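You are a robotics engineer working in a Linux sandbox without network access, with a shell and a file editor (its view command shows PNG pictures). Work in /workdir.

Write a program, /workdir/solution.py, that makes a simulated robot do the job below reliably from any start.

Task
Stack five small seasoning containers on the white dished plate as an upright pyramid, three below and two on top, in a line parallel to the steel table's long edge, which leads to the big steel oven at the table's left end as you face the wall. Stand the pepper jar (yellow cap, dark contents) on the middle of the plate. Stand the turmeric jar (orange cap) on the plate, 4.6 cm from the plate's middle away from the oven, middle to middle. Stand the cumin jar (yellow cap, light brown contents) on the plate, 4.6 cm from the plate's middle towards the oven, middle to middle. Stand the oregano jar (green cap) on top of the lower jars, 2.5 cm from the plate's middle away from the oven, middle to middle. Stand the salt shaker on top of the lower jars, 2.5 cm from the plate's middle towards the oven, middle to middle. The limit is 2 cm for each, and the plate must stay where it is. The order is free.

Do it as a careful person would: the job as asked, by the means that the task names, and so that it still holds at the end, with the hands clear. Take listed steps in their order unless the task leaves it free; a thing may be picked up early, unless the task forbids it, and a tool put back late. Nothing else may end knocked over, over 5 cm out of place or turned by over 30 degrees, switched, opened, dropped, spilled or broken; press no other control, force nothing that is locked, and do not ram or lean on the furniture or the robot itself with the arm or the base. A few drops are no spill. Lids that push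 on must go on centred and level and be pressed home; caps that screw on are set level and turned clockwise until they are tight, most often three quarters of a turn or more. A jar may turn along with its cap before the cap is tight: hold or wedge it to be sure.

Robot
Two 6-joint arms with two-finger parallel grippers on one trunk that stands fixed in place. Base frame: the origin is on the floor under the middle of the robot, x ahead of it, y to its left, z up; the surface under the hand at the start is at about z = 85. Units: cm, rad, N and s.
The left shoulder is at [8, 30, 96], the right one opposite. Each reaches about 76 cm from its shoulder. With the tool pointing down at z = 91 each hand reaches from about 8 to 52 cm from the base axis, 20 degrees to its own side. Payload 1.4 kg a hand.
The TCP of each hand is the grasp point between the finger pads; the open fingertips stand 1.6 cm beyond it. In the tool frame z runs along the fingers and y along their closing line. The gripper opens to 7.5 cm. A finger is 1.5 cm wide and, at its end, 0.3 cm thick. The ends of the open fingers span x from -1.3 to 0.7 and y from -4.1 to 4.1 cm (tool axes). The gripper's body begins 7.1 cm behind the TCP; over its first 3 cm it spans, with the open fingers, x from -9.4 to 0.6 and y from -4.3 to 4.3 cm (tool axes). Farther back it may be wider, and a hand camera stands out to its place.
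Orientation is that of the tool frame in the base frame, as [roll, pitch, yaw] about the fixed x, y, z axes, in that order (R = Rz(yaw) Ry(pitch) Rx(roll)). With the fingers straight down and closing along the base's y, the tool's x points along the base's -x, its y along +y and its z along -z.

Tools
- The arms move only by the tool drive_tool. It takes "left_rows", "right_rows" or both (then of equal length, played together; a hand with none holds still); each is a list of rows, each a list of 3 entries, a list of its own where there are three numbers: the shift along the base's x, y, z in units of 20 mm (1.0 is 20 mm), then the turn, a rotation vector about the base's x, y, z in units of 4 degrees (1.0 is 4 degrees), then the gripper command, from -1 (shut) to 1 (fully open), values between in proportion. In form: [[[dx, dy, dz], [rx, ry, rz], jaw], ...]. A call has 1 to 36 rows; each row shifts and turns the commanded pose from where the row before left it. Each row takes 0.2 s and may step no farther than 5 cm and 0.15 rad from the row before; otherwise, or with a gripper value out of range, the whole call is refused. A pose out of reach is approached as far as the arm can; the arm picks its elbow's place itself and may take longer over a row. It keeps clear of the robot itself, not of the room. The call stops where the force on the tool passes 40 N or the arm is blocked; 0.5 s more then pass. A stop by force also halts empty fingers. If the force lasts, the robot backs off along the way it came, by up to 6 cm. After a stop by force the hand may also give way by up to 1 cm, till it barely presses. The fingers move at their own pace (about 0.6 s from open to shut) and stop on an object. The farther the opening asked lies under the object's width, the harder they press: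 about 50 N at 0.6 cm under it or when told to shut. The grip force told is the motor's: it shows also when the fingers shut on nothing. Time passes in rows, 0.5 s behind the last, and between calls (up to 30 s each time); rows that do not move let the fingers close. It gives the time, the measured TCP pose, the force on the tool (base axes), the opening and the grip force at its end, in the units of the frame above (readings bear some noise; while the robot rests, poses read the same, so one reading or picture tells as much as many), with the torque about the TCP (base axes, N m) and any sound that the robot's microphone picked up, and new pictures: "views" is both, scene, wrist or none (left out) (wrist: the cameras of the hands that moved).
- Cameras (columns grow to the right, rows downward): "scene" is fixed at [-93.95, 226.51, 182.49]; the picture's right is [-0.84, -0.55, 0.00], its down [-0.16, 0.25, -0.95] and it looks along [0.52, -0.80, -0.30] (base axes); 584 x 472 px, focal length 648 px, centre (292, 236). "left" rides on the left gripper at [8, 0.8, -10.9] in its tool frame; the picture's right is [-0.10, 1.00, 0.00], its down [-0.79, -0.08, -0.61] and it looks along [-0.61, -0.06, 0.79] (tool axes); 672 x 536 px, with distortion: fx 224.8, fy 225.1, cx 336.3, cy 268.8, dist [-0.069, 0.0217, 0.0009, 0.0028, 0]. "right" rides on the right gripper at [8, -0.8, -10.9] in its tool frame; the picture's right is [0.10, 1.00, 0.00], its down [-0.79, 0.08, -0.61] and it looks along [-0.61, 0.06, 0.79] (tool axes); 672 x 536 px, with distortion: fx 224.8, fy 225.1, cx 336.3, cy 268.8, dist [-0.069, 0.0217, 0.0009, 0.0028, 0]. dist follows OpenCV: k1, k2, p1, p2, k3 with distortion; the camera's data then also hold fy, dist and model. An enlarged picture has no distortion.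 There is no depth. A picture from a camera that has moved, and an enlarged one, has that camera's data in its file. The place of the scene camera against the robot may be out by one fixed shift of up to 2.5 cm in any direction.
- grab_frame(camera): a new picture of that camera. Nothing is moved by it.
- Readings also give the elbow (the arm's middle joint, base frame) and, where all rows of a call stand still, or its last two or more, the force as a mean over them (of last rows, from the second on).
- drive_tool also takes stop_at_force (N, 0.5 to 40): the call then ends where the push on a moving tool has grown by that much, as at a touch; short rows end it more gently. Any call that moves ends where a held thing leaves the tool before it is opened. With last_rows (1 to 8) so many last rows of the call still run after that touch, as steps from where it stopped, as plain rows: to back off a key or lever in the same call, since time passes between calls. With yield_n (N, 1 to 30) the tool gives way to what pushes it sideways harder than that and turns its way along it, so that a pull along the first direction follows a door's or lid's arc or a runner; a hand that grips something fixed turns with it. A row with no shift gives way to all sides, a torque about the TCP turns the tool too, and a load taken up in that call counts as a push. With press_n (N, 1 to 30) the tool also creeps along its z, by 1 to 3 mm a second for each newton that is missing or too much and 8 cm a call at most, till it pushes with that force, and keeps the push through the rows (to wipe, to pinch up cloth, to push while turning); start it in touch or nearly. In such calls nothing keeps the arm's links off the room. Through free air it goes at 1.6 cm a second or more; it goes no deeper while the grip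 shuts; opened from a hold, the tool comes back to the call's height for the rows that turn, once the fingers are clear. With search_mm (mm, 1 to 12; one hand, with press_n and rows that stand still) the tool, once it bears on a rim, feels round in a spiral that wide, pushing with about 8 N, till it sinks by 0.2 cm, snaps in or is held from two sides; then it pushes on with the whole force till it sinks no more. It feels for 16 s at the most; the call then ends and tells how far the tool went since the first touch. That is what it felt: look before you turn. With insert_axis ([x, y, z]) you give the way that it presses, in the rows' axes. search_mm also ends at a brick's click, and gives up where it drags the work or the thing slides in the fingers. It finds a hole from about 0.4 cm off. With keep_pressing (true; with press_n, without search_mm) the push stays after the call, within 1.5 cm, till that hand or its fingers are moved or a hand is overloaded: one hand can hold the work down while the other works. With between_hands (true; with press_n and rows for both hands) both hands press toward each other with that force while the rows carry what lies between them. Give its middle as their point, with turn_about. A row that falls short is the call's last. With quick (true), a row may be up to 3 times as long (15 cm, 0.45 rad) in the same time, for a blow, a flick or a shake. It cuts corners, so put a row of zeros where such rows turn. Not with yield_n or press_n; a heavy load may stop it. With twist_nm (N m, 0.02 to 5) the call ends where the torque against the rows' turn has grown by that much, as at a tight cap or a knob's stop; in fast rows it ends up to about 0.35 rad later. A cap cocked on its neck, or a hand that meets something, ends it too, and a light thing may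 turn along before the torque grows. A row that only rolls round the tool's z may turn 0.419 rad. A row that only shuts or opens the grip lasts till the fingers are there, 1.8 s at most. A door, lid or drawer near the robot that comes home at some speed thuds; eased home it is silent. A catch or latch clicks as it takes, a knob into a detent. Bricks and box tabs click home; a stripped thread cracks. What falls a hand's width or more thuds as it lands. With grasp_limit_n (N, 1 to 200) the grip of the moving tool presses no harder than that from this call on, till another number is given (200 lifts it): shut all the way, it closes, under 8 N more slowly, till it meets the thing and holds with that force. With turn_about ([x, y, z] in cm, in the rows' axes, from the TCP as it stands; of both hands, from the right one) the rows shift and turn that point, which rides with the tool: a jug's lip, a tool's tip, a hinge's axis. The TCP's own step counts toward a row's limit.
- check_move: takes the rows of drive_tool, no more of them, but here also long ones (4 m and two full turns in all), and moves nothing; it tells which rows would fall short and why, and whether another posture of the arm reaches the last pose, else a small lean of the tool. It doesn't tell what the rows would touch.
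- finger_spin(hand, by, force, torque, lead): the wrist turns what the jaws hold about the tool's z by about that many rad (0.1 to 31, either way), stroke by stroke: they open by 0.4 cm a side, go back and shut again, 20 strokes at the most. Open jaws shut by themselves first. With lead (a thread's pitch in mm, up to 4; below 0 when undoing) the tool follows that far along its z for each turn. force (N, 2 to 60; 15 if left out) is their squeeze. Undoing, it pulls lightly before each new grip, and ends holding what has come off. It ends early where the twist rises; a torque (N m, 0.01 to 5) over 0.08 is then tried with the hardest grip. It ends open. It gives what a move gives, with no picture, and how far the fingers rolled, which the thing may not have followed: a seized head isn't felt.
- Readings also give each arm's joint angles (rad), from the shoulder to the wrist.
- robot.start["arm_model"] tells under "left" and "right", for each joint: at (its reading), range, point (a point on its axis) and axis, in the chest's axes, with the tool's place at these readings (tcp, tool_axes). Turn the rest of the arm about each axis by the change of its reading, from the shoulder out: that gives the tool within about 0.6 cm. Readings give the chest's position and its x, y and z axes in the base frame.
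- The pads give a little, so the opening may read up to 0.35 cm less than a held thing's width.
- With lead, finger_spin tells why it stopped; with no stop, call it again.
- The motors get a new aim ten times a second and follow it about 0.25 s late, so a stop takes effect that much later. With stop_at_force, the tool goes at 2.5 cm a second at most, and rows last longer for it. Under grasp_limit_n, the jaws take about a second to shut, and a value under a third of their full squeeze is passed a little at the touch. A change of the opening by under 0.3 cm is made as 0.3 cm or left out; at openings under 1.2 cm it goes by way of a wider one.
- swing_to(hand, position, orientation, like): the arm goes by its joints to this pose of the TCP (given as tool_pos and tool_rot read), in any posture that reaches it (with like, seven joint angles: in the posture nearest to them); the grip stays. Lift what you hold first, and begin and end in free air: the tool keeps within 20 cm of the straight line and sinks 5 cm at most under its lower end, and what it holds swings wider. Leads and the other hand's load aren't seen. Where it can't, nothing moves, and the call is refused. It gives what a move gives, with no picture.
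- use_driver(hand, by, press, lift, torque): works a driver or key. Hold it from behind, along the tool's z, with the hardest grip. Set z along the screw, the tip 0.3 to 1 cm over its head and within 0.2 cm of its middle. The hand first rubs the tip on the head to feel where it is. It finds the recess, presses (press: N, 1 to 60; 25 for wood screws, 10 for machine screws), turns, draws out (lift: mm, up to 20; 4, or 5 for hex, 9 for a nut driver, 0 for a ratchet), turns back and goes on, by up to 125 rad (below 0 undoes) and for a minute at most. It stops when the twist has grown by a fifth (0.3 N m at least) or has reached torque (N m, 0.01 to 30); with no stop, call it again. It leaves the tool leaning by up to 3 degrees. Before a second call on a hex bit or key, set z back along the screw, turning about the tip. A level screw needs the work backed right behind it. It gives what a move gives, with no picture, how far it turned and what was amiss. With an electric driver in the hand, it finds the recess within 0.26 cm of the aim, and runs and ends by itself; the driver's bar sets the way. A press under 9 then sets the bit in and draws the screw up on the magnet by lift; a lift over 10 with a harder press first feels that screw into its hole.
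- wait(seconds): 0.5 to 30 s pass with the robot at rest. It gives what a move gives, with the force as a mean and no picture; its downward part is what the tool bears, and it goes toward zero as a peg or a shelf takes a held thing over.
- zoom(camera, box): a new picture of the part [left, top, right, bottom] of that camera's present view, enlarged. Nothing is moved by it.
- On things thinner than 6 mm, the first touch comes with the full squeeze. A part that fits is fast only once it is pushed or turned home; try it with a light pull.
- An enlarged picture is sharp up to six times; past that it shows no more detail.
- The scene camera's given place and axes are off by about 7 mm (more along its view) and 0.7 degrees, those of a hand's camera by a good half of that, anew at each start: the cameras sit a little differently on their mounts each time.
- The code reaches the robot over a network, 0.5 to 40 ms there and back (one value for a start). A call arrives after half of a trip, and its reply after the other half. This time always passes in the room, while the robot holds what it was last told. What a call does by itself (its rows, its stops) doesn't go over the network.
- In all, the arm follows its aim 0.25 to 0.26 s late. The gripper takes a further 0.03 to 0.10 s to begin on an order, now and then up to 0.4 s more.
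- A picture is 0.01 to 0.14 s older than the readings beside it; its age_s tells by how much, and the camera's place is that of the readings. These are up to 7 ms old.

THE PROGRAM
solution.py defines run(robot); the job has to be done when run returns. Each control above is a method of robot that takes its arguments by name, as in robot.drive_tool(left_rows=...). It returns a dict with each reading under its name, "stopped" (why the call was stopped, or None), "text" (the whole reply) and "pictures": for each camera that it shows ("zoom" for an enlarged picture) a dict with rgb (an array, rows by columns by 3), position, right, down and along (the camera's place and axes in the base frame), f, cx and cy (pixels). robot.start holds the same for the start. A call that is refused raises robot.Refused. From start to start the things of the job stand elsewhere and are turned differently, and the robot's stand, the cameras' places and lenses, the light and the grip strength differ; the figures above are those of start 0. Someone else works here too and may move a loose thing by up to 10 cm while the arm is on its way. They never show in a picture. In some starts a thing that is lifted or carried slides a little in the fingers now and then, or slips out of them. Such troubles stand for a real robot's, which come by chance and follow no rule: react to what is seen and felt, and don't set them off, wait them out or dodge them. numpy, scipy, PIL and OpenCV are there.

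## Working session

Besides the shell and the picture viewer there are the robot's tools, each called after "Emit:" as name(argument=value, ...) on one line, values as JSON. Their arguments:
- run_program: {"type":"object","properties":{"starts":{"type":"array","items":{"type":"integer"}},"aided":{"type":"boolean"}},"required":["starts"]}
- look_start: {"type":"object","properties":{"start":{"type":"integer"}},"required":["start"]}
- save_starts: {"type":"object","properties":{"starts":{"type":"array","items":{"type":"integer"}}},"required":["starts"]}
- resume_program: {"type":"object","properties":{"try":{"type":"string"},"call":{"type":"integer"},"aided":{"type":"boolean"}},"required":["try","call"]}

Start 0 reads:
time_s: 0.0
left_tool_pos: [39.84, 30.01, 88.52]
left_tool_rot: [3.133, 0.009, 3.133]
left_ft_force: [-1.1, -0.9, 0.2]
left_torque: [0.04, 0.0, 0.02]
left_width: 7.49
left_finger_force: 0.0
left_joint angles: [0.003, 0.464, 0.0, 1.628, 1.04, 1.58, -0.003]
left_elbow: [19.81, 29.9, 119.58]
right_tool_pos: [39.61, -30.01, 88.43]
right_tool_rot: [3.137, -0.003, -3.138]
right_ft_force: [-0.5, 0.0, 0.2]
right_torque: [0.03, 0.0, 0.0]
right_width: 7.49
right_finger_force: 0.0
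right_joint angles: [-0.002, 0.468, 0.0, 1.63, 1.047, 1.566, -0.005]
right_elbow: [19.92, -30.0, 119.62]
chest position: [-0.0, 0.01, 95.99]
chest axes: [[1.0, 0.0, 0.0], [0.0, 1.0, 0.0], [0.0, 0.0, 1.0]]
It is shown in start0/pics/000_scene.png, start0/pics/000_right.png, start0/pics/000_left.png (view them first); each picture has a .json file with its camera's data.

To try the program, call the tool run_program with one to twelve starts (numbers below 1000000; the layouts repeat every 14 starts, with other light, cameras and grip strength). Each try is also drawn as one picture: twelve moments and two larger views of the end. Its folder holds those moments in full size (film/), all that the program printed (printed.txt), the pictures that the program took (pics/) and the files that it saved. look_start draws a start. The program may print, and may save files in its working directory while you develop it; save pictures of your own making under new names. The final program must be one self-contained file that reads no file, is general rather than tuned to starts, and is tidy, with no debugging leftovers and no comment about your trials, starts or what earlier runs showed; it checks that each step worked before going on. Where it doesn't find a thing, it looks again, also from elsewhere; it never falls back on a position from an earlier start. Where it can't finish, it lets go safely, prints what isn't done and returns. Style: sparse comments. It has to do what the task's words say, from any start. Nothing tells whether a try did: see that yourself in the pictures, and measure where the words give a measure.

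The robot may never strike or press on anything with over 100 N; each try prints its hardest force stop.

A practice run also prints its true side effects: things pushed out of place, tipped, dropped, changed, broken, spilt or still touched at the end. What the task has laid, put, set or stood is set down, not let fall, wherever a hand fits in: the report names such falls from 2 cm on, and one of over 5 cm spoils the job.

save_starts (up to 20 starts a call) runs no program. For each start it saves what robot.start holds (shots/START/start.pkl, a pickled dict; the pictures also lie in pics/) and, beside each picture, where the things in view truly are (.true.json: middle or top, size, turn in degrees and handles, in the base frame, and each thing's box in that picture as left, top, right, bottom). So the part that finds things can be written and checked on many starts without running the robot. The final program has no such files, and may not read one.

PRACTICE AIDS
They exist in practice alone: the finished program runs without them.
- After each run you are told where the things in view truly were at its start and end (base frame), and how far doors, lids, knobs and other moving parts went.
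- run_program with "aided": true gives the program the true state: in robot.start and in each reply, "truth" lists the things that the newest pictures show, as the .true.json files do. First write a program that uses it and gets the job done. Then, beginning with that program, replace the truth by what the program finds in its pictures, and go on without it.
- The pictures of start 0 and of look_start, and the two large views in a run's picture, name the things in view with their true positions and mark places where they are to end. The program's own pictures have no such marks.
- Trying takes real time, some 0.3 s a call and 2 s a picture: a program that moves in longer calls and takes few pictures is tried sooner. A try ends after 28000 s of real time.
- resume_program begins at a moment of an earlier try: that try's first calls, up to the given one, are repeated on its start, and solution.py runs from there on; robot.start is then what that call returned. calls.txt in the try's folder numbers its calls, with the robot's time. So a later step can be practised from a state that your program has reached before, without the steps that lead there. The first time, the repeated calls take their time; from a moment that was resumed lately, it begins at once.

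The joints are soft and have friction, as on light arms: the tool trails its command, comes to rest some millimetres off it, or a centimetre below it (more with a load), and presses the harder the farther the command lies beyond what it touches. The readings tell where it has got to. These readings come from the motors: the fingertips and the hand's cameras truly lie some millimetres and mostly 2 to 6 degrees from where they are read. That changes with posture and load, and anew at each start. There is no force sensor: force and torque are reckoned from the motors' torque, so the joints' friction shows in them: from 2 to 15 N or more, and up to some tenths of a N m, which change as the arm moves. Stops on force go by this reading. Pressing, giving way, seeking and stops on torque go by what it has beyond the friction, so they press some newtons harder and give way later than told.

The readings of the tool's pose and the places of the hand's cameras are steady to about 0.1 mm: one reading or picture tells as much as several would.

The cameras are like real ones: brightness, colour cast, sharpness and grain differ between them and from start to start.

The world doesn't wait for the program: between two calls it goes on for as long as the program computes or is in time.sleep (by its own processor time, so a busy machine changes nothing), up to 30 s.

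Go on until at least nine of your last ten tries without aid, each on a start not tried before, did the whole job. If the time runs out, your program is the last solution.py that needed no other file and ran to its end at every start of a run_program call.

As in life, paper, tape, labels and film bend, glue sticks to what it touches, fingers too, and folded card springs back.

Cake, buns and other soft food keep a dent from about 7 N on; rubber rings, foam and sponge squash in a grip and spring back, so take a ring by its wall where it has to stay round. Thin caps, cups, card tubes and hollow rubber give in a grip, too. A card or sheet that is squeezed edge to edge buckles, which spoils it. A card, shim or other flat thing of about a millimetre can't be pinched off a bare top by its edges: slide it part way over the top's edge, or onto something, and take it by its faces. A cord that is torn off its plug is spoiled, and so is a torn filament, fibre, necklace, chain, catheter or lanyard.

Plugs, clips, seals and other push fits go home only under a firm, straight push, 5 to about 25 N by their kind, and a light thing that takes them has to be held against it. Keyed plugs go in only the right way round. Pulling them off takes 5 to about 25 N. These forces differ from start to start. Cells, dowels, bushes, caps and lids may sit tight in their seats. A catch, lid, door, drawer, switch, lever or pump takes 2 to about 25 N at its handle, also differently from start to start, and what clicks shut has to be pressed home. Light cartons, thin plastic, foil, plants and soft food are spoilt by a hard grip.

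```bash
cd /workdir; ls -laR . | head -50; cat start0/pics/*.json; nproc; free -g; python3 -V; python3 -c "import cv2, scipy, numpy; print(cv2.__version__, scipy.__version__, numpy.__version__)"
```

```text
.:
total 16
drwxr-xr-x  4 agent agent 4096 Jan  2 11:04 .
drwxr-xr-x 22 root  root  4096 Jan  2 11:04 ..
drwxr-xr-x  2 agent agent 4096 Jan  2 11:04 pics
drwxr-xr-x  3 agent agent 4096 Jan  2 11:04 start0

./pics:
total 8
drwxr-xr-x 2 agent agent 4096 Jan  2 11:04 .
drwxr-xr-x 4 agent agent 4096 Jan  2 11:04 ..

./start0:
total 12
drwxr-xr-x 3 agent agent 4096 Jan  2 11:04 .
drwxr-xr-x 4 agent agent 4096 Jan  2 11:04 ..
drwxr-xr-x 2 agent agent 4096 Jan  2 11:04 pics

./start0/pics:
total 1384
drwxr-xr-x 2 agent agent   4096 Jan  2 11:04 .
drwxr-xr-x 3 agent agent   4096 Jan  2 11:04 ..
-rw-r--r-- 1 agent agent    273 Jan  1  1970 000_left.json
-rw-r--r-- 1 agent agent 508296 Jan  1  1970 000_left.png
-rw-r--r-- 1 agent agent    272 Jan  1  1970 000_right.json
-rw-r--r-- 1 agent agent 496669 Jan  1  1970 000_right.png
-rw-r--r-- 1 agent agent    198 Jan  1  1970 000_scene.json
-rw-r--r-- 1 agent agent 382481 Jan  1  1970 000_scene.png
{"position": [31.79, 30.63, 99.49], "right": [0.1064, 0.9943, 0.0085], "down": [0.7805, -0.0888, 0.6189], "along": [0.6161, -0.0592, -0.7855], "f": 224.8, "cx": 336.3, "cy": 268.8, "fy": 225.1, "dist": [-0.069, 0.0217, 0.0009, 0.0028, 0], "model": "radial", "age_s": 0.021}{"position": [31.68, -30.93, 99.48], "right": [-0.0997, 0.995, 0.0055], "down": [0.7886, 0.0757, 0.6104], "along": [0.6069, 0.0652, -0.7922], "f": 224.8, "cx": 336.3, "cy": 268.8, "fy": 225.1, "dist": [-0.069, 0.0217, 0.0009, 0.0028, 0], "model": "radial", "age_s": 0.023}{"position": [-93.95, 226.51, 182.49], "right": [-0.8362, -0.5484, 0.0], "down": [-0.1644, 0.2506,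 -0.954], "along": [0.5232, -0.7977, -0.2997], "f": 648.4, "cx": 292.0, "cy": 236.0, "age_s": 0.034}2
               total        used        free      shared  buff/cache   available
Mem:               3           0           3           0           0           3
Swap:              0           0           0
Python 3.13.15
4.12.0 1.16.1 2.3.5
```

View /workdir/start0/pics/000_scene.png

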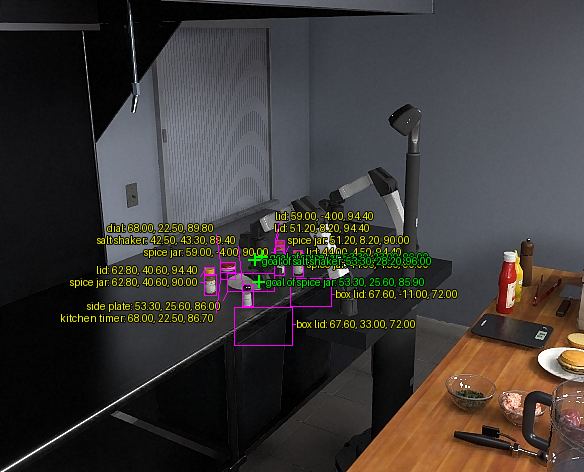

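View /workdir/start0/pics/000_right.png

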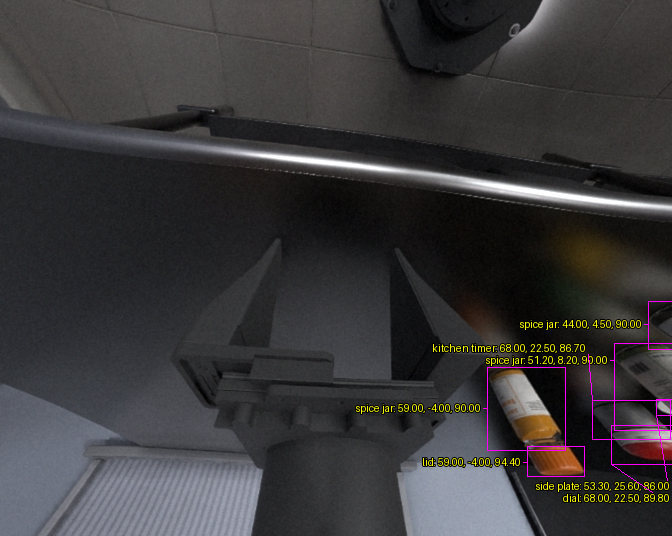

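View /workdir/start0/pics/000_left.png

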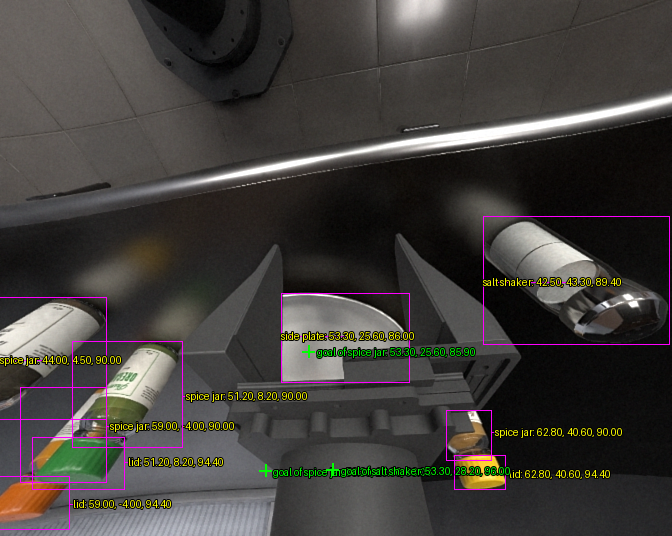

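Emit:
save_starts(starts=[0,1,2,3,4,5,6,7,8,9,10,11,12,13])

```text
shots/0: start.pkl, pics/000_scene.true.json, pics/000_right.true.json, pics/000_left.true.json
shots/1: start.pkl, pics/000_scene.true.json, pics/000_right.true.json, pics/000_left.true.json
shots/2: start.pkl, pics/000_scene.true.json, pics/000_right.true.json, pics/000_left.true.json
shots/3: start.pkl, pics/000_scene.true.json, pics/000_right.true.json, pics/000_left.true.json
shots/4: start.pkl, pics/000_scene.true.json, pics/000_right.true.json, pics/000_left.true.json
shots/5: start.pkl, pics/000_scene.true.json, pics/000_right.true.json, pics/000_left.true.json
shots/6: start.pkl, pics/000_scene.true.json, pics/000_right.true.json, pics/000_left.true.json
shots/7: start.pkl, pics/000_scene.true.json, pics/000_right.true.json, pics/000_left.true.json
shots/8: start.pkl, pics/000_scene.true.json, pics/000_right.true.json, pics/000_left.true.json
shots/9: start.pkl, pics/000_scene.true.json, pics/000_right.true.json, pics/000_left.true.json
shots/10: start.pkl, pics/000_scene.true.json, pics/000_right.true.json, pics/000_left.true.json
shots/11: start.pkl, pics/000_scene.true.json, pics/000_right.true.json, pics/000_left.true.json
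shots/12: start.pkl, pics/000_scene.true.json, pics/000_right.true.json, pics/000_left.true.json
shots/13: start.pkl, pics/000_scene.true.json, pics/000_right.true.json, pics/000_left.true.json
```

```bash
cd /workdir; ls shots/0 shots/0/pics; cat shots/0/pics/000_scene.true.json; echo; python3 -c "
import pickle
s=pickle.load(open('shots/0/start.pkl','rb'))
for k,v in s.items():
    if k=='pictures':
        for c,p in v.items(): print(c,{a:(b.shape if hasattr(b,'shape') else b) for a,b in p.items()})
    else: print(k,repr(v))
"
```

```text
shots/0:
pics
start.pkl

shots/0/pics:
000_left.json
000_left.png
000_left.true.json
000_right.json
000_right.png
000_right.true.json
000_scene.json
000_scene.png
000_scene.true.json
{"time_s": 0.0, "things": [{"name": "spice jar", "centre": [44.0, 4.5, 90.0], "size": [4.3, 4.3, 10.0], "yaw": -90.0, "tilt": 0, "foot_top_z": [85.0, 95.0], "box": [293, 256, 303, 276]}, {"name": "side plate", "centre": [53.3, 25.6, 86.0], "size": [20.0, 19.7, 2.0], "yaw": -90.0, "tilt": 0, "foot_top_z": [85.0, 87.0], "box": [227, 273, 274, 291]}, {"name": "spice jar", "centre": [59.0, -4.0, 90.0], "size": [4.3, 4.3, 10.0], "yaw": 7.0, "tilt": 0, "foot_top_z": [85.0, 95.0], "box": [275, 245, 284, 258]}, {"name": "spice jar", "centre": [62.8, 40.6, 90.0], "size": [4.3, 4.3, 10.0], "yaw": -97.0, "tilt": 0, "foot_top_z": [85.0, 95.0], "box": [204, 274, 216, 295]}, {"name": "spice jar", "centre": [51.2, 8.2, 90.0], "size": [4.3, 4.3, 10.0], "yaw": -87.0, "tilt": 0, "foot_top_z": [85.0, 95.0], "box": [274, 256, 284, 275]}, {"name": "steel table top", "top": [56.6, 45.0, 85.0], "size": [220.0, 36.0], "yaw": -90.0}, {"name": "salt shaker", "centre": [42.5, 43.3, 89.4], "size": [4.2, 4.2, 8.8], "yaw": 77.0, "tilt": 0, "foot_top_z": [85.0, 93.8], "box": [242,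 284, 253, 306]}, {"name": "lid", "centre": [51.2, 8.2, 94.4], "size": [3.9, 3.9, 1.8], "yaw": -87.0, "tilt": 0, "foot_top_z": [93.5, 95.3], "box": [274, 250, 283, 257]}, {"name": "lid", "centre": [62.8, 40.6, 94.4], "size": [3.9, 3.9, 1.8], "yaw": -97.0, "tilt": 0, "foot_top_z": [93.5, 95.3], "box": [204, 267, 214, 275]}, {"name": "lid", "centre": [44.0, 4.5, 94.4], "size": [3.9, 3.9, 1.8], "yaw": -90.0, "tilt": 0, "foot_top_z": [93.5, 95.3], "box": [293, 250, 302, 257]}, {"name": "dial", "centre": [68.0, 22.5, 89.8], "moves": "turns", "axis": [0.0, 0.0, -1.0], "pivot": [68.0, 22.5, 88.9], "now": 0.0, "shut_open": [0.0, 355.0], "box": [220, 262, 235, 272]}, {"name": "kitchen timer", "centre": [68.0, 22.5, 86.7], "size": [6.2, 6.2, 3.4], "yaw": -90.0, "tilt": 0, "foot_top_z": [85.0, 88.4], "box": [220, 269, 235, 279]}, {"name": "box lid", "centre": [67.6, 33.0, 72.0], "size": [37.5, 53.5, 2.4], "yaw": -90.0, "tilt": 0, "foot_top_z": [70.8, 73.2], "box": [234, 307, 292, 345]}, {"name": "lid", "centre": [59.0, -4.0, 94.4], "size": [3.9, 3.9, 1.8], "yaw": 7.0, "tilt": 0, "foot_top_z": [93.5, 95.3], "box": [275, 240, 284, 246]}, {"name": "box lid", "centre": [67.6, -11.0, 72.0], "size": [37.5, 53.5, 2.4], "yaw": -90.0, "tilt": 0, "foot_top_z": [70.8, 73.2], "box": [290, 278, 331, 306]}]}
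stopped None
text 'time_s: 0.0\nleft_tool_pos: [39.84, 30.01, 88.52]\nleft_tool_rot: [3.133, 0.009, 3.133]\nleft_ft_force: [-1.1, -0.9, 0.2]\nleft_torque: [0.04, 0.0, 0.02]\nleft_width: 7.49\nleft_finger_force: 0.0\nleft_joint angles: [0.003, 0.464, 0.0, 1.628, 1.04, 1.58, -0.003]\nleft_elbow: [19.81, 29.9, 119.58]\nright_tool_pos: [39.61, -30.01, 88.43]\nright_tool_rot: [3.137, -0.003, -3.138]\nright_ft_force: [-0.5, 0.0, 0.2]\nright_torque: [0.03, 0.0, 0.0]\nright_width: 7.49\nright_finger_force: 0.0\nright_joint angles: [-0.002, 0.468, 0.0, 1.63, 1.047, 1.566, -0.005]\nright_elbow: [19.92, -30.0, 119.62]\nchest position: [-0.0, 0.01, 95.99]\nchest axes: [[1.0, 0.0, 0.0], [0.0, 1.0, 0.0], [0.0, 0.0, 1.0]]'
time_s 0.0
left_tool_pos [39.84, 30.01, 88.52]
left_tool_rot [3.133, 0.009, 3.133]
left_ft_force [-1.1, -0.9, 0.2]
left_torque [0.04, 0.0, 0.02]
left_width 7.49
left_finger_force 0.0
left_joint angles [0.003, 0.464, 0.0, 1.628, 1.04, 1.58, -0.003]
left_elbow [19.81, 29.9, 119.58]
right_tool_pos [39.61, -30.01, 88.43]
right_tool_rot [3.137, -0.003, -3.138]
right_ft_force [-0.5, 0.0, 0.2]
right_torque [0.03, 0.0, 0.0]
right_width 7.49
right_finger_force 0.0
right_joint angles [-0.002, 0.468, 0.0, 1.63, 1.047, 1.566, -0.005]
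right_elbow [19.92, -30.0, 119.62]
chest position [-0.0, 0.01, 95.99]
chest axes [[1.0, 0.0, 0.0], [0.0, 1.0, 0.0], [0.0, 0.0, 1.0]]
scene {'position': (3,), 'right': (3,), 'down': (3,), 'along': (3,), 'f': 648.4, 'cx': 292.0, 'cy': 236.0, 'age_s': 0.034, 'rgb': (472, 584, 3)}
right {'position': (3,), 'right': (3,), 'down': (3,), 'along': (3,), 'f': 224.8, 'cx': 336.3, 'cy': 268.8, 'fy': 225.1, 'dist': (5,), 'model': 'radial', 'age_s': 0.023, 'rgb': (536, 672, 3)}
left {'position': (3,), 'right': (3,), 'down': (3,), 'along': (3,), 'f': 224.8, 'cx': 336.3, 'cy': 268.8, 'fy': 225.1, 'dist': (5,), 'model': 'radial', 'age_s': 0.021, 'rgb': (536, 672, 3)}
arm_model {'left': {'at': [0.00419, 0.46443, 0.0, 1.62839, 1.04074, 1.57882, -0.00436], 'range': [[-2.58309, 3.01942], [-1.53589, 2.05949], [0.0, 0.0], [0.03491, 3.05433], [-1.53589, 1.53589], [0.03491, 3.10669], [-2.05949, 2.05949]], 'point': [[6.0, 30.0, -4.09], [8.0, 29.99, 0.0], [8.0, 29.99, 0.0], [19.82, 29.94, 23.6], [44.05, 29.84, 16.59], [48.06, 29.83, 9.22], [44.14, 29.87, 5.66]], 'axis': [[0.0, 0.0, -1.0], [0.0041, 1.0, 0.0], [0.0, 0.0, 0.0], [0.0041, 1.0, 0.0], [0.0041, 1.0, 0.0], [1.0, -0.0041, 0.008], [-0.008, -0.008, 0.9999]], 'slides': [False, False, False, False, False, False, False], 'tcp': [39.84, 30.01, -7.48], 'tool_axes': [[-0.9999, 0.0084, -0.0079], [0.0084, 0.9999, 0.008], [0.008, 0.008, -0.9999]]}, 'right': {'at': [-0.00244, 0.46827, 0.0, 1.62944, 1.0479, 1.56521, -0.00506], 'range': [[-2.58309, 3.01942], [-1.53589, 2.05949], [0.0, 0.0], [0.03491, 3.05433], [-1.53589, 1.53589], [0.03491, 3.10669], [-2.05949, 2.05949]], 'point': [[6.0, -30.0, -4.09], [8.0, -30.0, 0.0], [8.0, -30.0, 0.0], [19.92, -30.03, 23.56], [44.11, -30.09, 16.42], [48.03, -30.1, 9.01], [44.07, -30.07, 5.49]], 'axis': [[0.0, 0.0, 1.0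], [0.0024, 1.0, 0.0], [0.0, 0.0, 0.0], [0.0024, 1.0, 0.0], [0.0024, 1.0, 0.0], [-1.0, 0.0024, 0.004], [-0.004, 0.0056, -1.0]], 'slides': [False, False, False, False, False, False, False], 'tcp': [39.61, -30.01, -7.59], 'tool_axes': [[-1.0, -0.0027, 0.004], [-0.0027, 1.0, 0.0056], [-0.004, 0.0056, -1.0]]}}
```

```bash
cd /workdir; cat > show_truth.py <<'E'
import json,pickle,sys
for s in range(14):
    th={}
    for c in ['scene','left','right']:
        for t in json.load(open(f'shots/{s}/pics/000_{c}.true.json'))['things']:
            p=t.get('centre',t.get('top'))
            th[(t['name'],tuple(p))]=t
    st=pickle.load(open(f'shots/{s}/start.pkl','rb'))
    print('---',s, st['left_tool_pos'], st['right_tool_pos'], st['pictures']['scene']['position'], st['pictures']['scene']['f'], st['pictures']['left']['f'], st['pictures']['left']['dist'])
    for (n,p),t in sorted(th.items()):
        if n in('lid','dial','box lid'): continue
        print('  ',n,p,t.get('size'),t.get('yaw'))
E
python3 show_truth.py
python3 -c "
from PIL import Image
for c in ['scene','left','right']:
    ims=[Image.open(f'shots/{s}/pics/000_{c}.png') for s in range(14)]
    w,h=ims[0].size
    M=Image.new('RGB',(w*4,h*4))
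    for i,m in enumerate(ims): M.paste(m,((i%4)*w,(i//4)*h))
    M.resize((w*3,h*3)).save(f'/tmp/m_{c}.png')
"
```

```text
--- 0 [39.84, 30.01, 88.52] [39.61, -30.01, 88.43] [-93.95 226.51 182.49] 648.4 224.8 [-0.069   0.0217  0.0009  0.0028  0.    ]
   kitchen timer (68.0, 22.5, 86.7) [6.2, 6.2, 3.4] -90.0
   salt shaker (42.5, 43.3, 89.4) [4.2, 4.2, 8.8] 77.0
   side plate (53.3, 25.6, 86.0) [20.0, 19.7, 2.0] -90.0
   spice jar (44.0, 4.5, 90.0) [4.3, 4.3, 10.0] -90.0
   spice jar (51.2, 8.2, 90.0) [4.3, 4.3, 10.0] -87.0
   spice jar (59.0, -4.0, 90.0) [4.3, 4.3, 10.0] 7.0
   spice jar (62.8, 40.6, 90.0) [4.3, 4.3, 10.0] -97.0
   steel table top (56.6, 45.0, 85.0) [220.0, 36.0] -90.0
--- 1 [39.9, 29.79, 88.49] [30.67, -29.87, 88.42] [  6.28  -0.17 149.21] 263.2 224.8 [-0.069   0.0217  0.0009  0.0028  0.    ]
   kitchen timer (73.0, 13.1, 86.7) [6.2, 6.2, 3.4] -90.0
   salt shaker (46.2, 30.7, 89.4) [4.2, 4.2, 8.8] 96.0
   side plate (58.7, 16.8, 86.0) [20.0, 19.7, 2.0] -90.0
   spice jar (42.6, -8.6, 90.0) [4.3, 4.3, 10.0] -92.0
   spice jar (48.5, -26.8, 90.0) [4.3, 4.3, 10.0] 177.0
   spice jar (50.4, -4.8, 90.0) [4.3, 4.3, 10.0] -14.0
   spice jar (70.3, 41.2, 90.0) [4.3, 4.3, 10.0] -2.0
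--- 2 [39.97, 29.96, 88.62] [39.7, -29.88, 88.44] [ 82.24  67.5  137.33] 563.1 224.8 [-0.069   0.0217  0.0009  0.0028  0.    ]
   kitchen timer (73.0, 8.6, 86.7) [6.2, 6.2, 3.4] -90.0
   salt shaker (60.0, 31.7, 89.4) [4.2, 4.2, 8.8] -161.0
   side plate (50.2, 7.3, 86.0) [20.0, 19.7, 2.0] -90.0
   spice jar (49.6, -10.8, 90.0) [4.3, 4.3, 10.0] 1.0
   spice jar (55.7, -22.3, 90.0) [4.3, 4.3, 10.0] 95.0
   spice jar (59.4, 22.1, 90.0) [4.3, 4.3, 10.0] -174.0
   spice jar (69.9, -2.0, 90.0) [4.3, 4.3, 10.0] 5.0
--- 3 [39.29, 29.84, 88.91] [30.66, -29.98, 88.46] [-75.99 160.48 160.76] 648.4 224.8 [-0.069   0.0217  0.0009  0.0028  0.    ]
   salt shaker (59.2, 33.6, 89.4) [4.2, 4.2, 8.8] -98.0
   side plate (53.5, 10.0, 86.0) [20.0, 19.7, 2.0] -90.0
   spice jar (50.9, -10.1, 90.0) [4.3, 4.3, 10.0] 176.0
   spice jar (51.2, -29.1, 90.0) [4.3, 4.3, 10.0] -89.0
   spice jar (62.1, -15.5, 90.0) [4.3, 4.3, 10.0] 157.0
   spice jar (62.5, 24.9, 90.0) [4.3, 4.3, 10.0] -176.0
   steel table top (66.6, 50.0, 85.0) [220.0, 36.0] -90.0
--- 4 [39.7, 29.67, 88.52] [30.48, -29.82, 88.43] [  7.93 -57.56 146.62] 466.9 224.8 [-0.069   0.0217  0.0009  0.0028  0.    ]
   salt shaker (67.7, 30.3, 89.4) [4.2, 4.2, 8.8] 15.0
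   side plate (66.5, 3.7, 86.0) [20.0, 19.7, 2.0] -90.0
   spice jar (50.1, -23.4, 90.0) [4.3, 4.3, 10.0] -7.0
   spice jar (61.0, -23.0, 90.0) [4.3, 4.3, 10.0] -90.0
   spice jar (65.0, 21.5, 90.0) [4.3, 4.3, 10.0] -91.0
   spice jar (70.1, -18.1, 90.0) [4.3, 4.3, 10.0] -180.0
   steel table top (51.6, 45.0, 85.0) [220.0, 36.0] -90.0
--- 5 [39.37, 29.91, 88.93] [39.63, -29.99, 88.66] [  4.74   0.42 147.09] 291.2 224.8 [-0.069   0.0217  0.0009  0.0028  0.    ]
   salt shaker (59.3, 26.9, 89.4) [4.2, 4.2, 8.8] 178.0
   side plate (57.5, 3.0, 86.0) [20.0, 19.7, 2.0] -90.0
   spice jar (56.1, -17.0, 90.0) [4.3, 4.3, 10.0] -97.0
   spice jar (57.5, -23.0, 90.0) [4.3, 4.3, 10.0] -90.0
   spice jar (65.3, 28.3, 90.0) [4.3, 4.3, 10.0] -179.0
   spice jar (74.9, -11.1, 90.0) [4.3, 4.3, 10.0] -163.0
--- 6 [39.83, 29.67, 88.6] [39.89, -30.08, 88.52] [5.6800e+00 1.2000e-01 1.4828e+02] 225.4 224.8 [-0.069   0.0217  0.0009  0.0028  0.    ]
   salt shaker (57.2, 26.5, 89.4) [4.2, 4.2, 8.8] -19.0
   side plate (56.6, 1.5, 86.0) [20.0, 19.7, 2.0] -90.0
   spice jar (49.9, 17.5, 90.0) [4.3, 4.3, 10.0] -88.0
   spice jar (51.4, -22.4, 90.0) [4.3, 4.3, 10.0] -90.0
   spice jar (64.0, -38.2, 90.0) [4.3, 4.3, 10.0] 94.0
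   spice jar (67.3, -26.9, 90.0) [4.3, 4.3, 10.0] -79.0
--- 7 [39.72, 30.15, 88.52] [39.68, -30.32, 88.44] [-173.79  156.16  153.53] 648.4 224.8 [-0.069   0.0217  0.0009  0.0028  0.    ]
   kitchen timer (68.0, 16.2, 86.7) [6.2, 6.2, 3.4] -90.0
   salt shaker (46.7, 38.6, 89.4) [4.2, 4.2, 8.8] 22.0
   side plate (44.7, 13.6, 86.0) [20.0, 19.7, 2.0] -90.0
   spice jar (41.6, -14.7, 90.0) [4.3, 4.3, 10.0] -89.0
   spice jar (53.5, -9.0, 90.0) [4.3, 4.3, 10.0] -3.0
   spice jar (63.3, 6.9, 90.0) [4.3, 4.3, 10.0] 5.0
   spice jar (63.6, 29.4, 90.0) [4.3, 4.3, 10.0] -91.0
   steel table top (56.6, 45.0, 85.0) [220.0, 36.0] -90.0
--- 8 [39.82, 30.0, 88.51] [23.53, -60.13, 88.56] [ 70.69  71.68 134.59] 648.4 224.8 [-0.069   0.0217  0.0009  0.0028  0.    ]
   salt shaker (47.8, 1.4, 89.4) [4.2, 4.2, 8.8] -90.0
   side plate (51.2, -17.3, 86.0) [20.0, 19.7, 2.0] -90.0
   spice jar (43.6, -38.0, 90.0) [4.3, 4.3, 10.0] 94.0
   spice jar (53.5, 8.2, 90.0) [4.3, 4.3, 10.0] 92.0
   spice jar (53.8, -42.3, 90.0) [4.3, 4.3, 10.0] 93.0
   spice jar (66.5, -31.4, 90.0) [4.3, 4.3, 10.0] -144.0
--- 9 [30.57, 29.77, 88.53] [39.76, -30.03, 88.54] [ -9.7   81.89 169.66] 648.4 224.8 [-0.069   0.0217  0.0009  0.0028  0.    ]
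   salt shaker (48.4, 35.4, 89.4) [4.2, 4.2, 8.8] -82.0
   side plate (59.1, 7.8, 86.0) [20.0, 19.7, 2.0] -90.0
   spice jar (54.0, -8.8, 90.0) [4.3, 4.3, 10.0] -90.0
   spice jar (61.3, 30.2, 90.0) [4.3, 4.3, 10.0] -96.0
   spice jar (63.3, -29.7, 90.0) [4.3, 4.3, 10.0] -90.0
   spice jar (66.5, -16.7, 90.0) [4.3, 4.3, 10.0] -16.0
   steel table top (66.6, 45.0, 85.0) [220.0, 36.0] -90.0
--- 10 [39.67, 30.08, 88.53] [27.32, -58.48, 88.72] [  56.99 -104.99  139.67] 634.2 224.8 [-0.069   0.0217  0.0009  0.0028  0.    ]
   salt shaker (47.6, 10.0, 89.4) [4.2, 4.2, 8.8] 97.0
   side plate (59.7, -8.5, 86.0) [20.0, 19.7, 2.0] -90.0
   spice jar (53.8, -34.6, 90.0) [4.3, 4.3, 10.0] 179.0
   spice jar (66.5, -49.4, 90.0) [4.3, 4.3, 10.0] 90.0
   spice jar (69.3, 5.2, 90.0) [4.3, 4.3, 10.0] 91.0
   spice jar (76.9, -28.3, 90.0) [4.3, 4.3, 10.0] 24.0
   steel table top (66.6, 45.0, 85.0) [220.0, 36.0] -90.0
--- 11 [39.91, 30.13, 88.72] [39.78, -30.39, 88.44] [-35.29 -53.08 231.78] 648.4 224.8 [-0.069   0.0217  0.0009  0.0028  0.    ]
   kitchen timer (73.0, -17.7, 86.7) [6.2, 6.2, 3.4] -90.0
   salt shaker (43.2, 9.2, 89.4) [4.2, 4.2, 8.8] -180.0
   side plate (51.8, -15.6, 86.0) [20.0, 19.7, 2.0] -90.0
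   spice jar (57.7, -31.8, 90.0) [4.3, 4.3, 10.0] 175.0
   spice jar (60.0, 3.1, 90.0) [4.3, 4.3, 10.0] -90.0
   spice jar (65.2, -38.5, 90.0) [4.3, 4.3, 10.0] -93.0
   spice jar (67.4, -28.6, 90.0) [4.3, 4.3, 10.0] 27.0
--- 12 [39.68, 30.18, 88.51] [39.86, -29.78, 88.42] [-107.12  214.94  204.47] 648.4 224.8 [-0.069   0.0217  0.0009  0.0028  0.    ]
   kitchen timer (73.0, 29.6, 86.7) [6.2, 6.2, 3.4] -90.0
   salt shaker (46.1, 52.0, 89.4) [4.2, 4.2, 8.8] 103.0
   side plate (56.0, 25.0, 86.0) [20.0, 19.7, 2.0] -90.0
   spice jar (47.0, 2.5, 90.0) [4.3, 4.3, 10.0] 171.0
   spice jar (53.0, 1.6, 90.0) [4.3, 4.3, 10.0] -90.0
   spice jar (61.0, 47.6, 90.0) [4.3, 4.3, 10.0] -90.0
   spice jar (70.0, 11.7, 90.0) [4.3, 4.3, 10.0] 177.0
   steel table top (61.6, 50.0, 85.0) [220.0, 36.0] -90.0
--- 13 [39.73, 29.72, 88.49] [39.6, -30.26, 88.42] [  7.93  71.03 131.13] 607.7 224.8 [-0.069   0.0217  0.0009  0.0028  0.    ]
   kitchen timer (76.3, 10.0, 86.7) [6.2, 6.2, 3.4] -90.0
   salt shaker (47.3, 31.9, 89.4) [4.2, 4.2, 8.8] 24.0
   side plate (50.1, 13.5, 86.0) [20.0, 19.7, 2.0] -90.0
   spice jar (55.4, -4.8, 90.0) [4.3, 4.3, 10.0] -92.0
   spice jar (62.0, 35.9, 90.0) [4.3, 4.3, 10.0] -86.0
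   spice jar (63.6, -22.3, 90.0) [4.3, 4.3, 10.0] -91.0
   spice jar (65.3, -15.5, 90.0) [4.3, 4.3, 10.0] -6.0
   steel table top (61.6, 50.0, 85.0) [220.0, 36.0] -90.0
```

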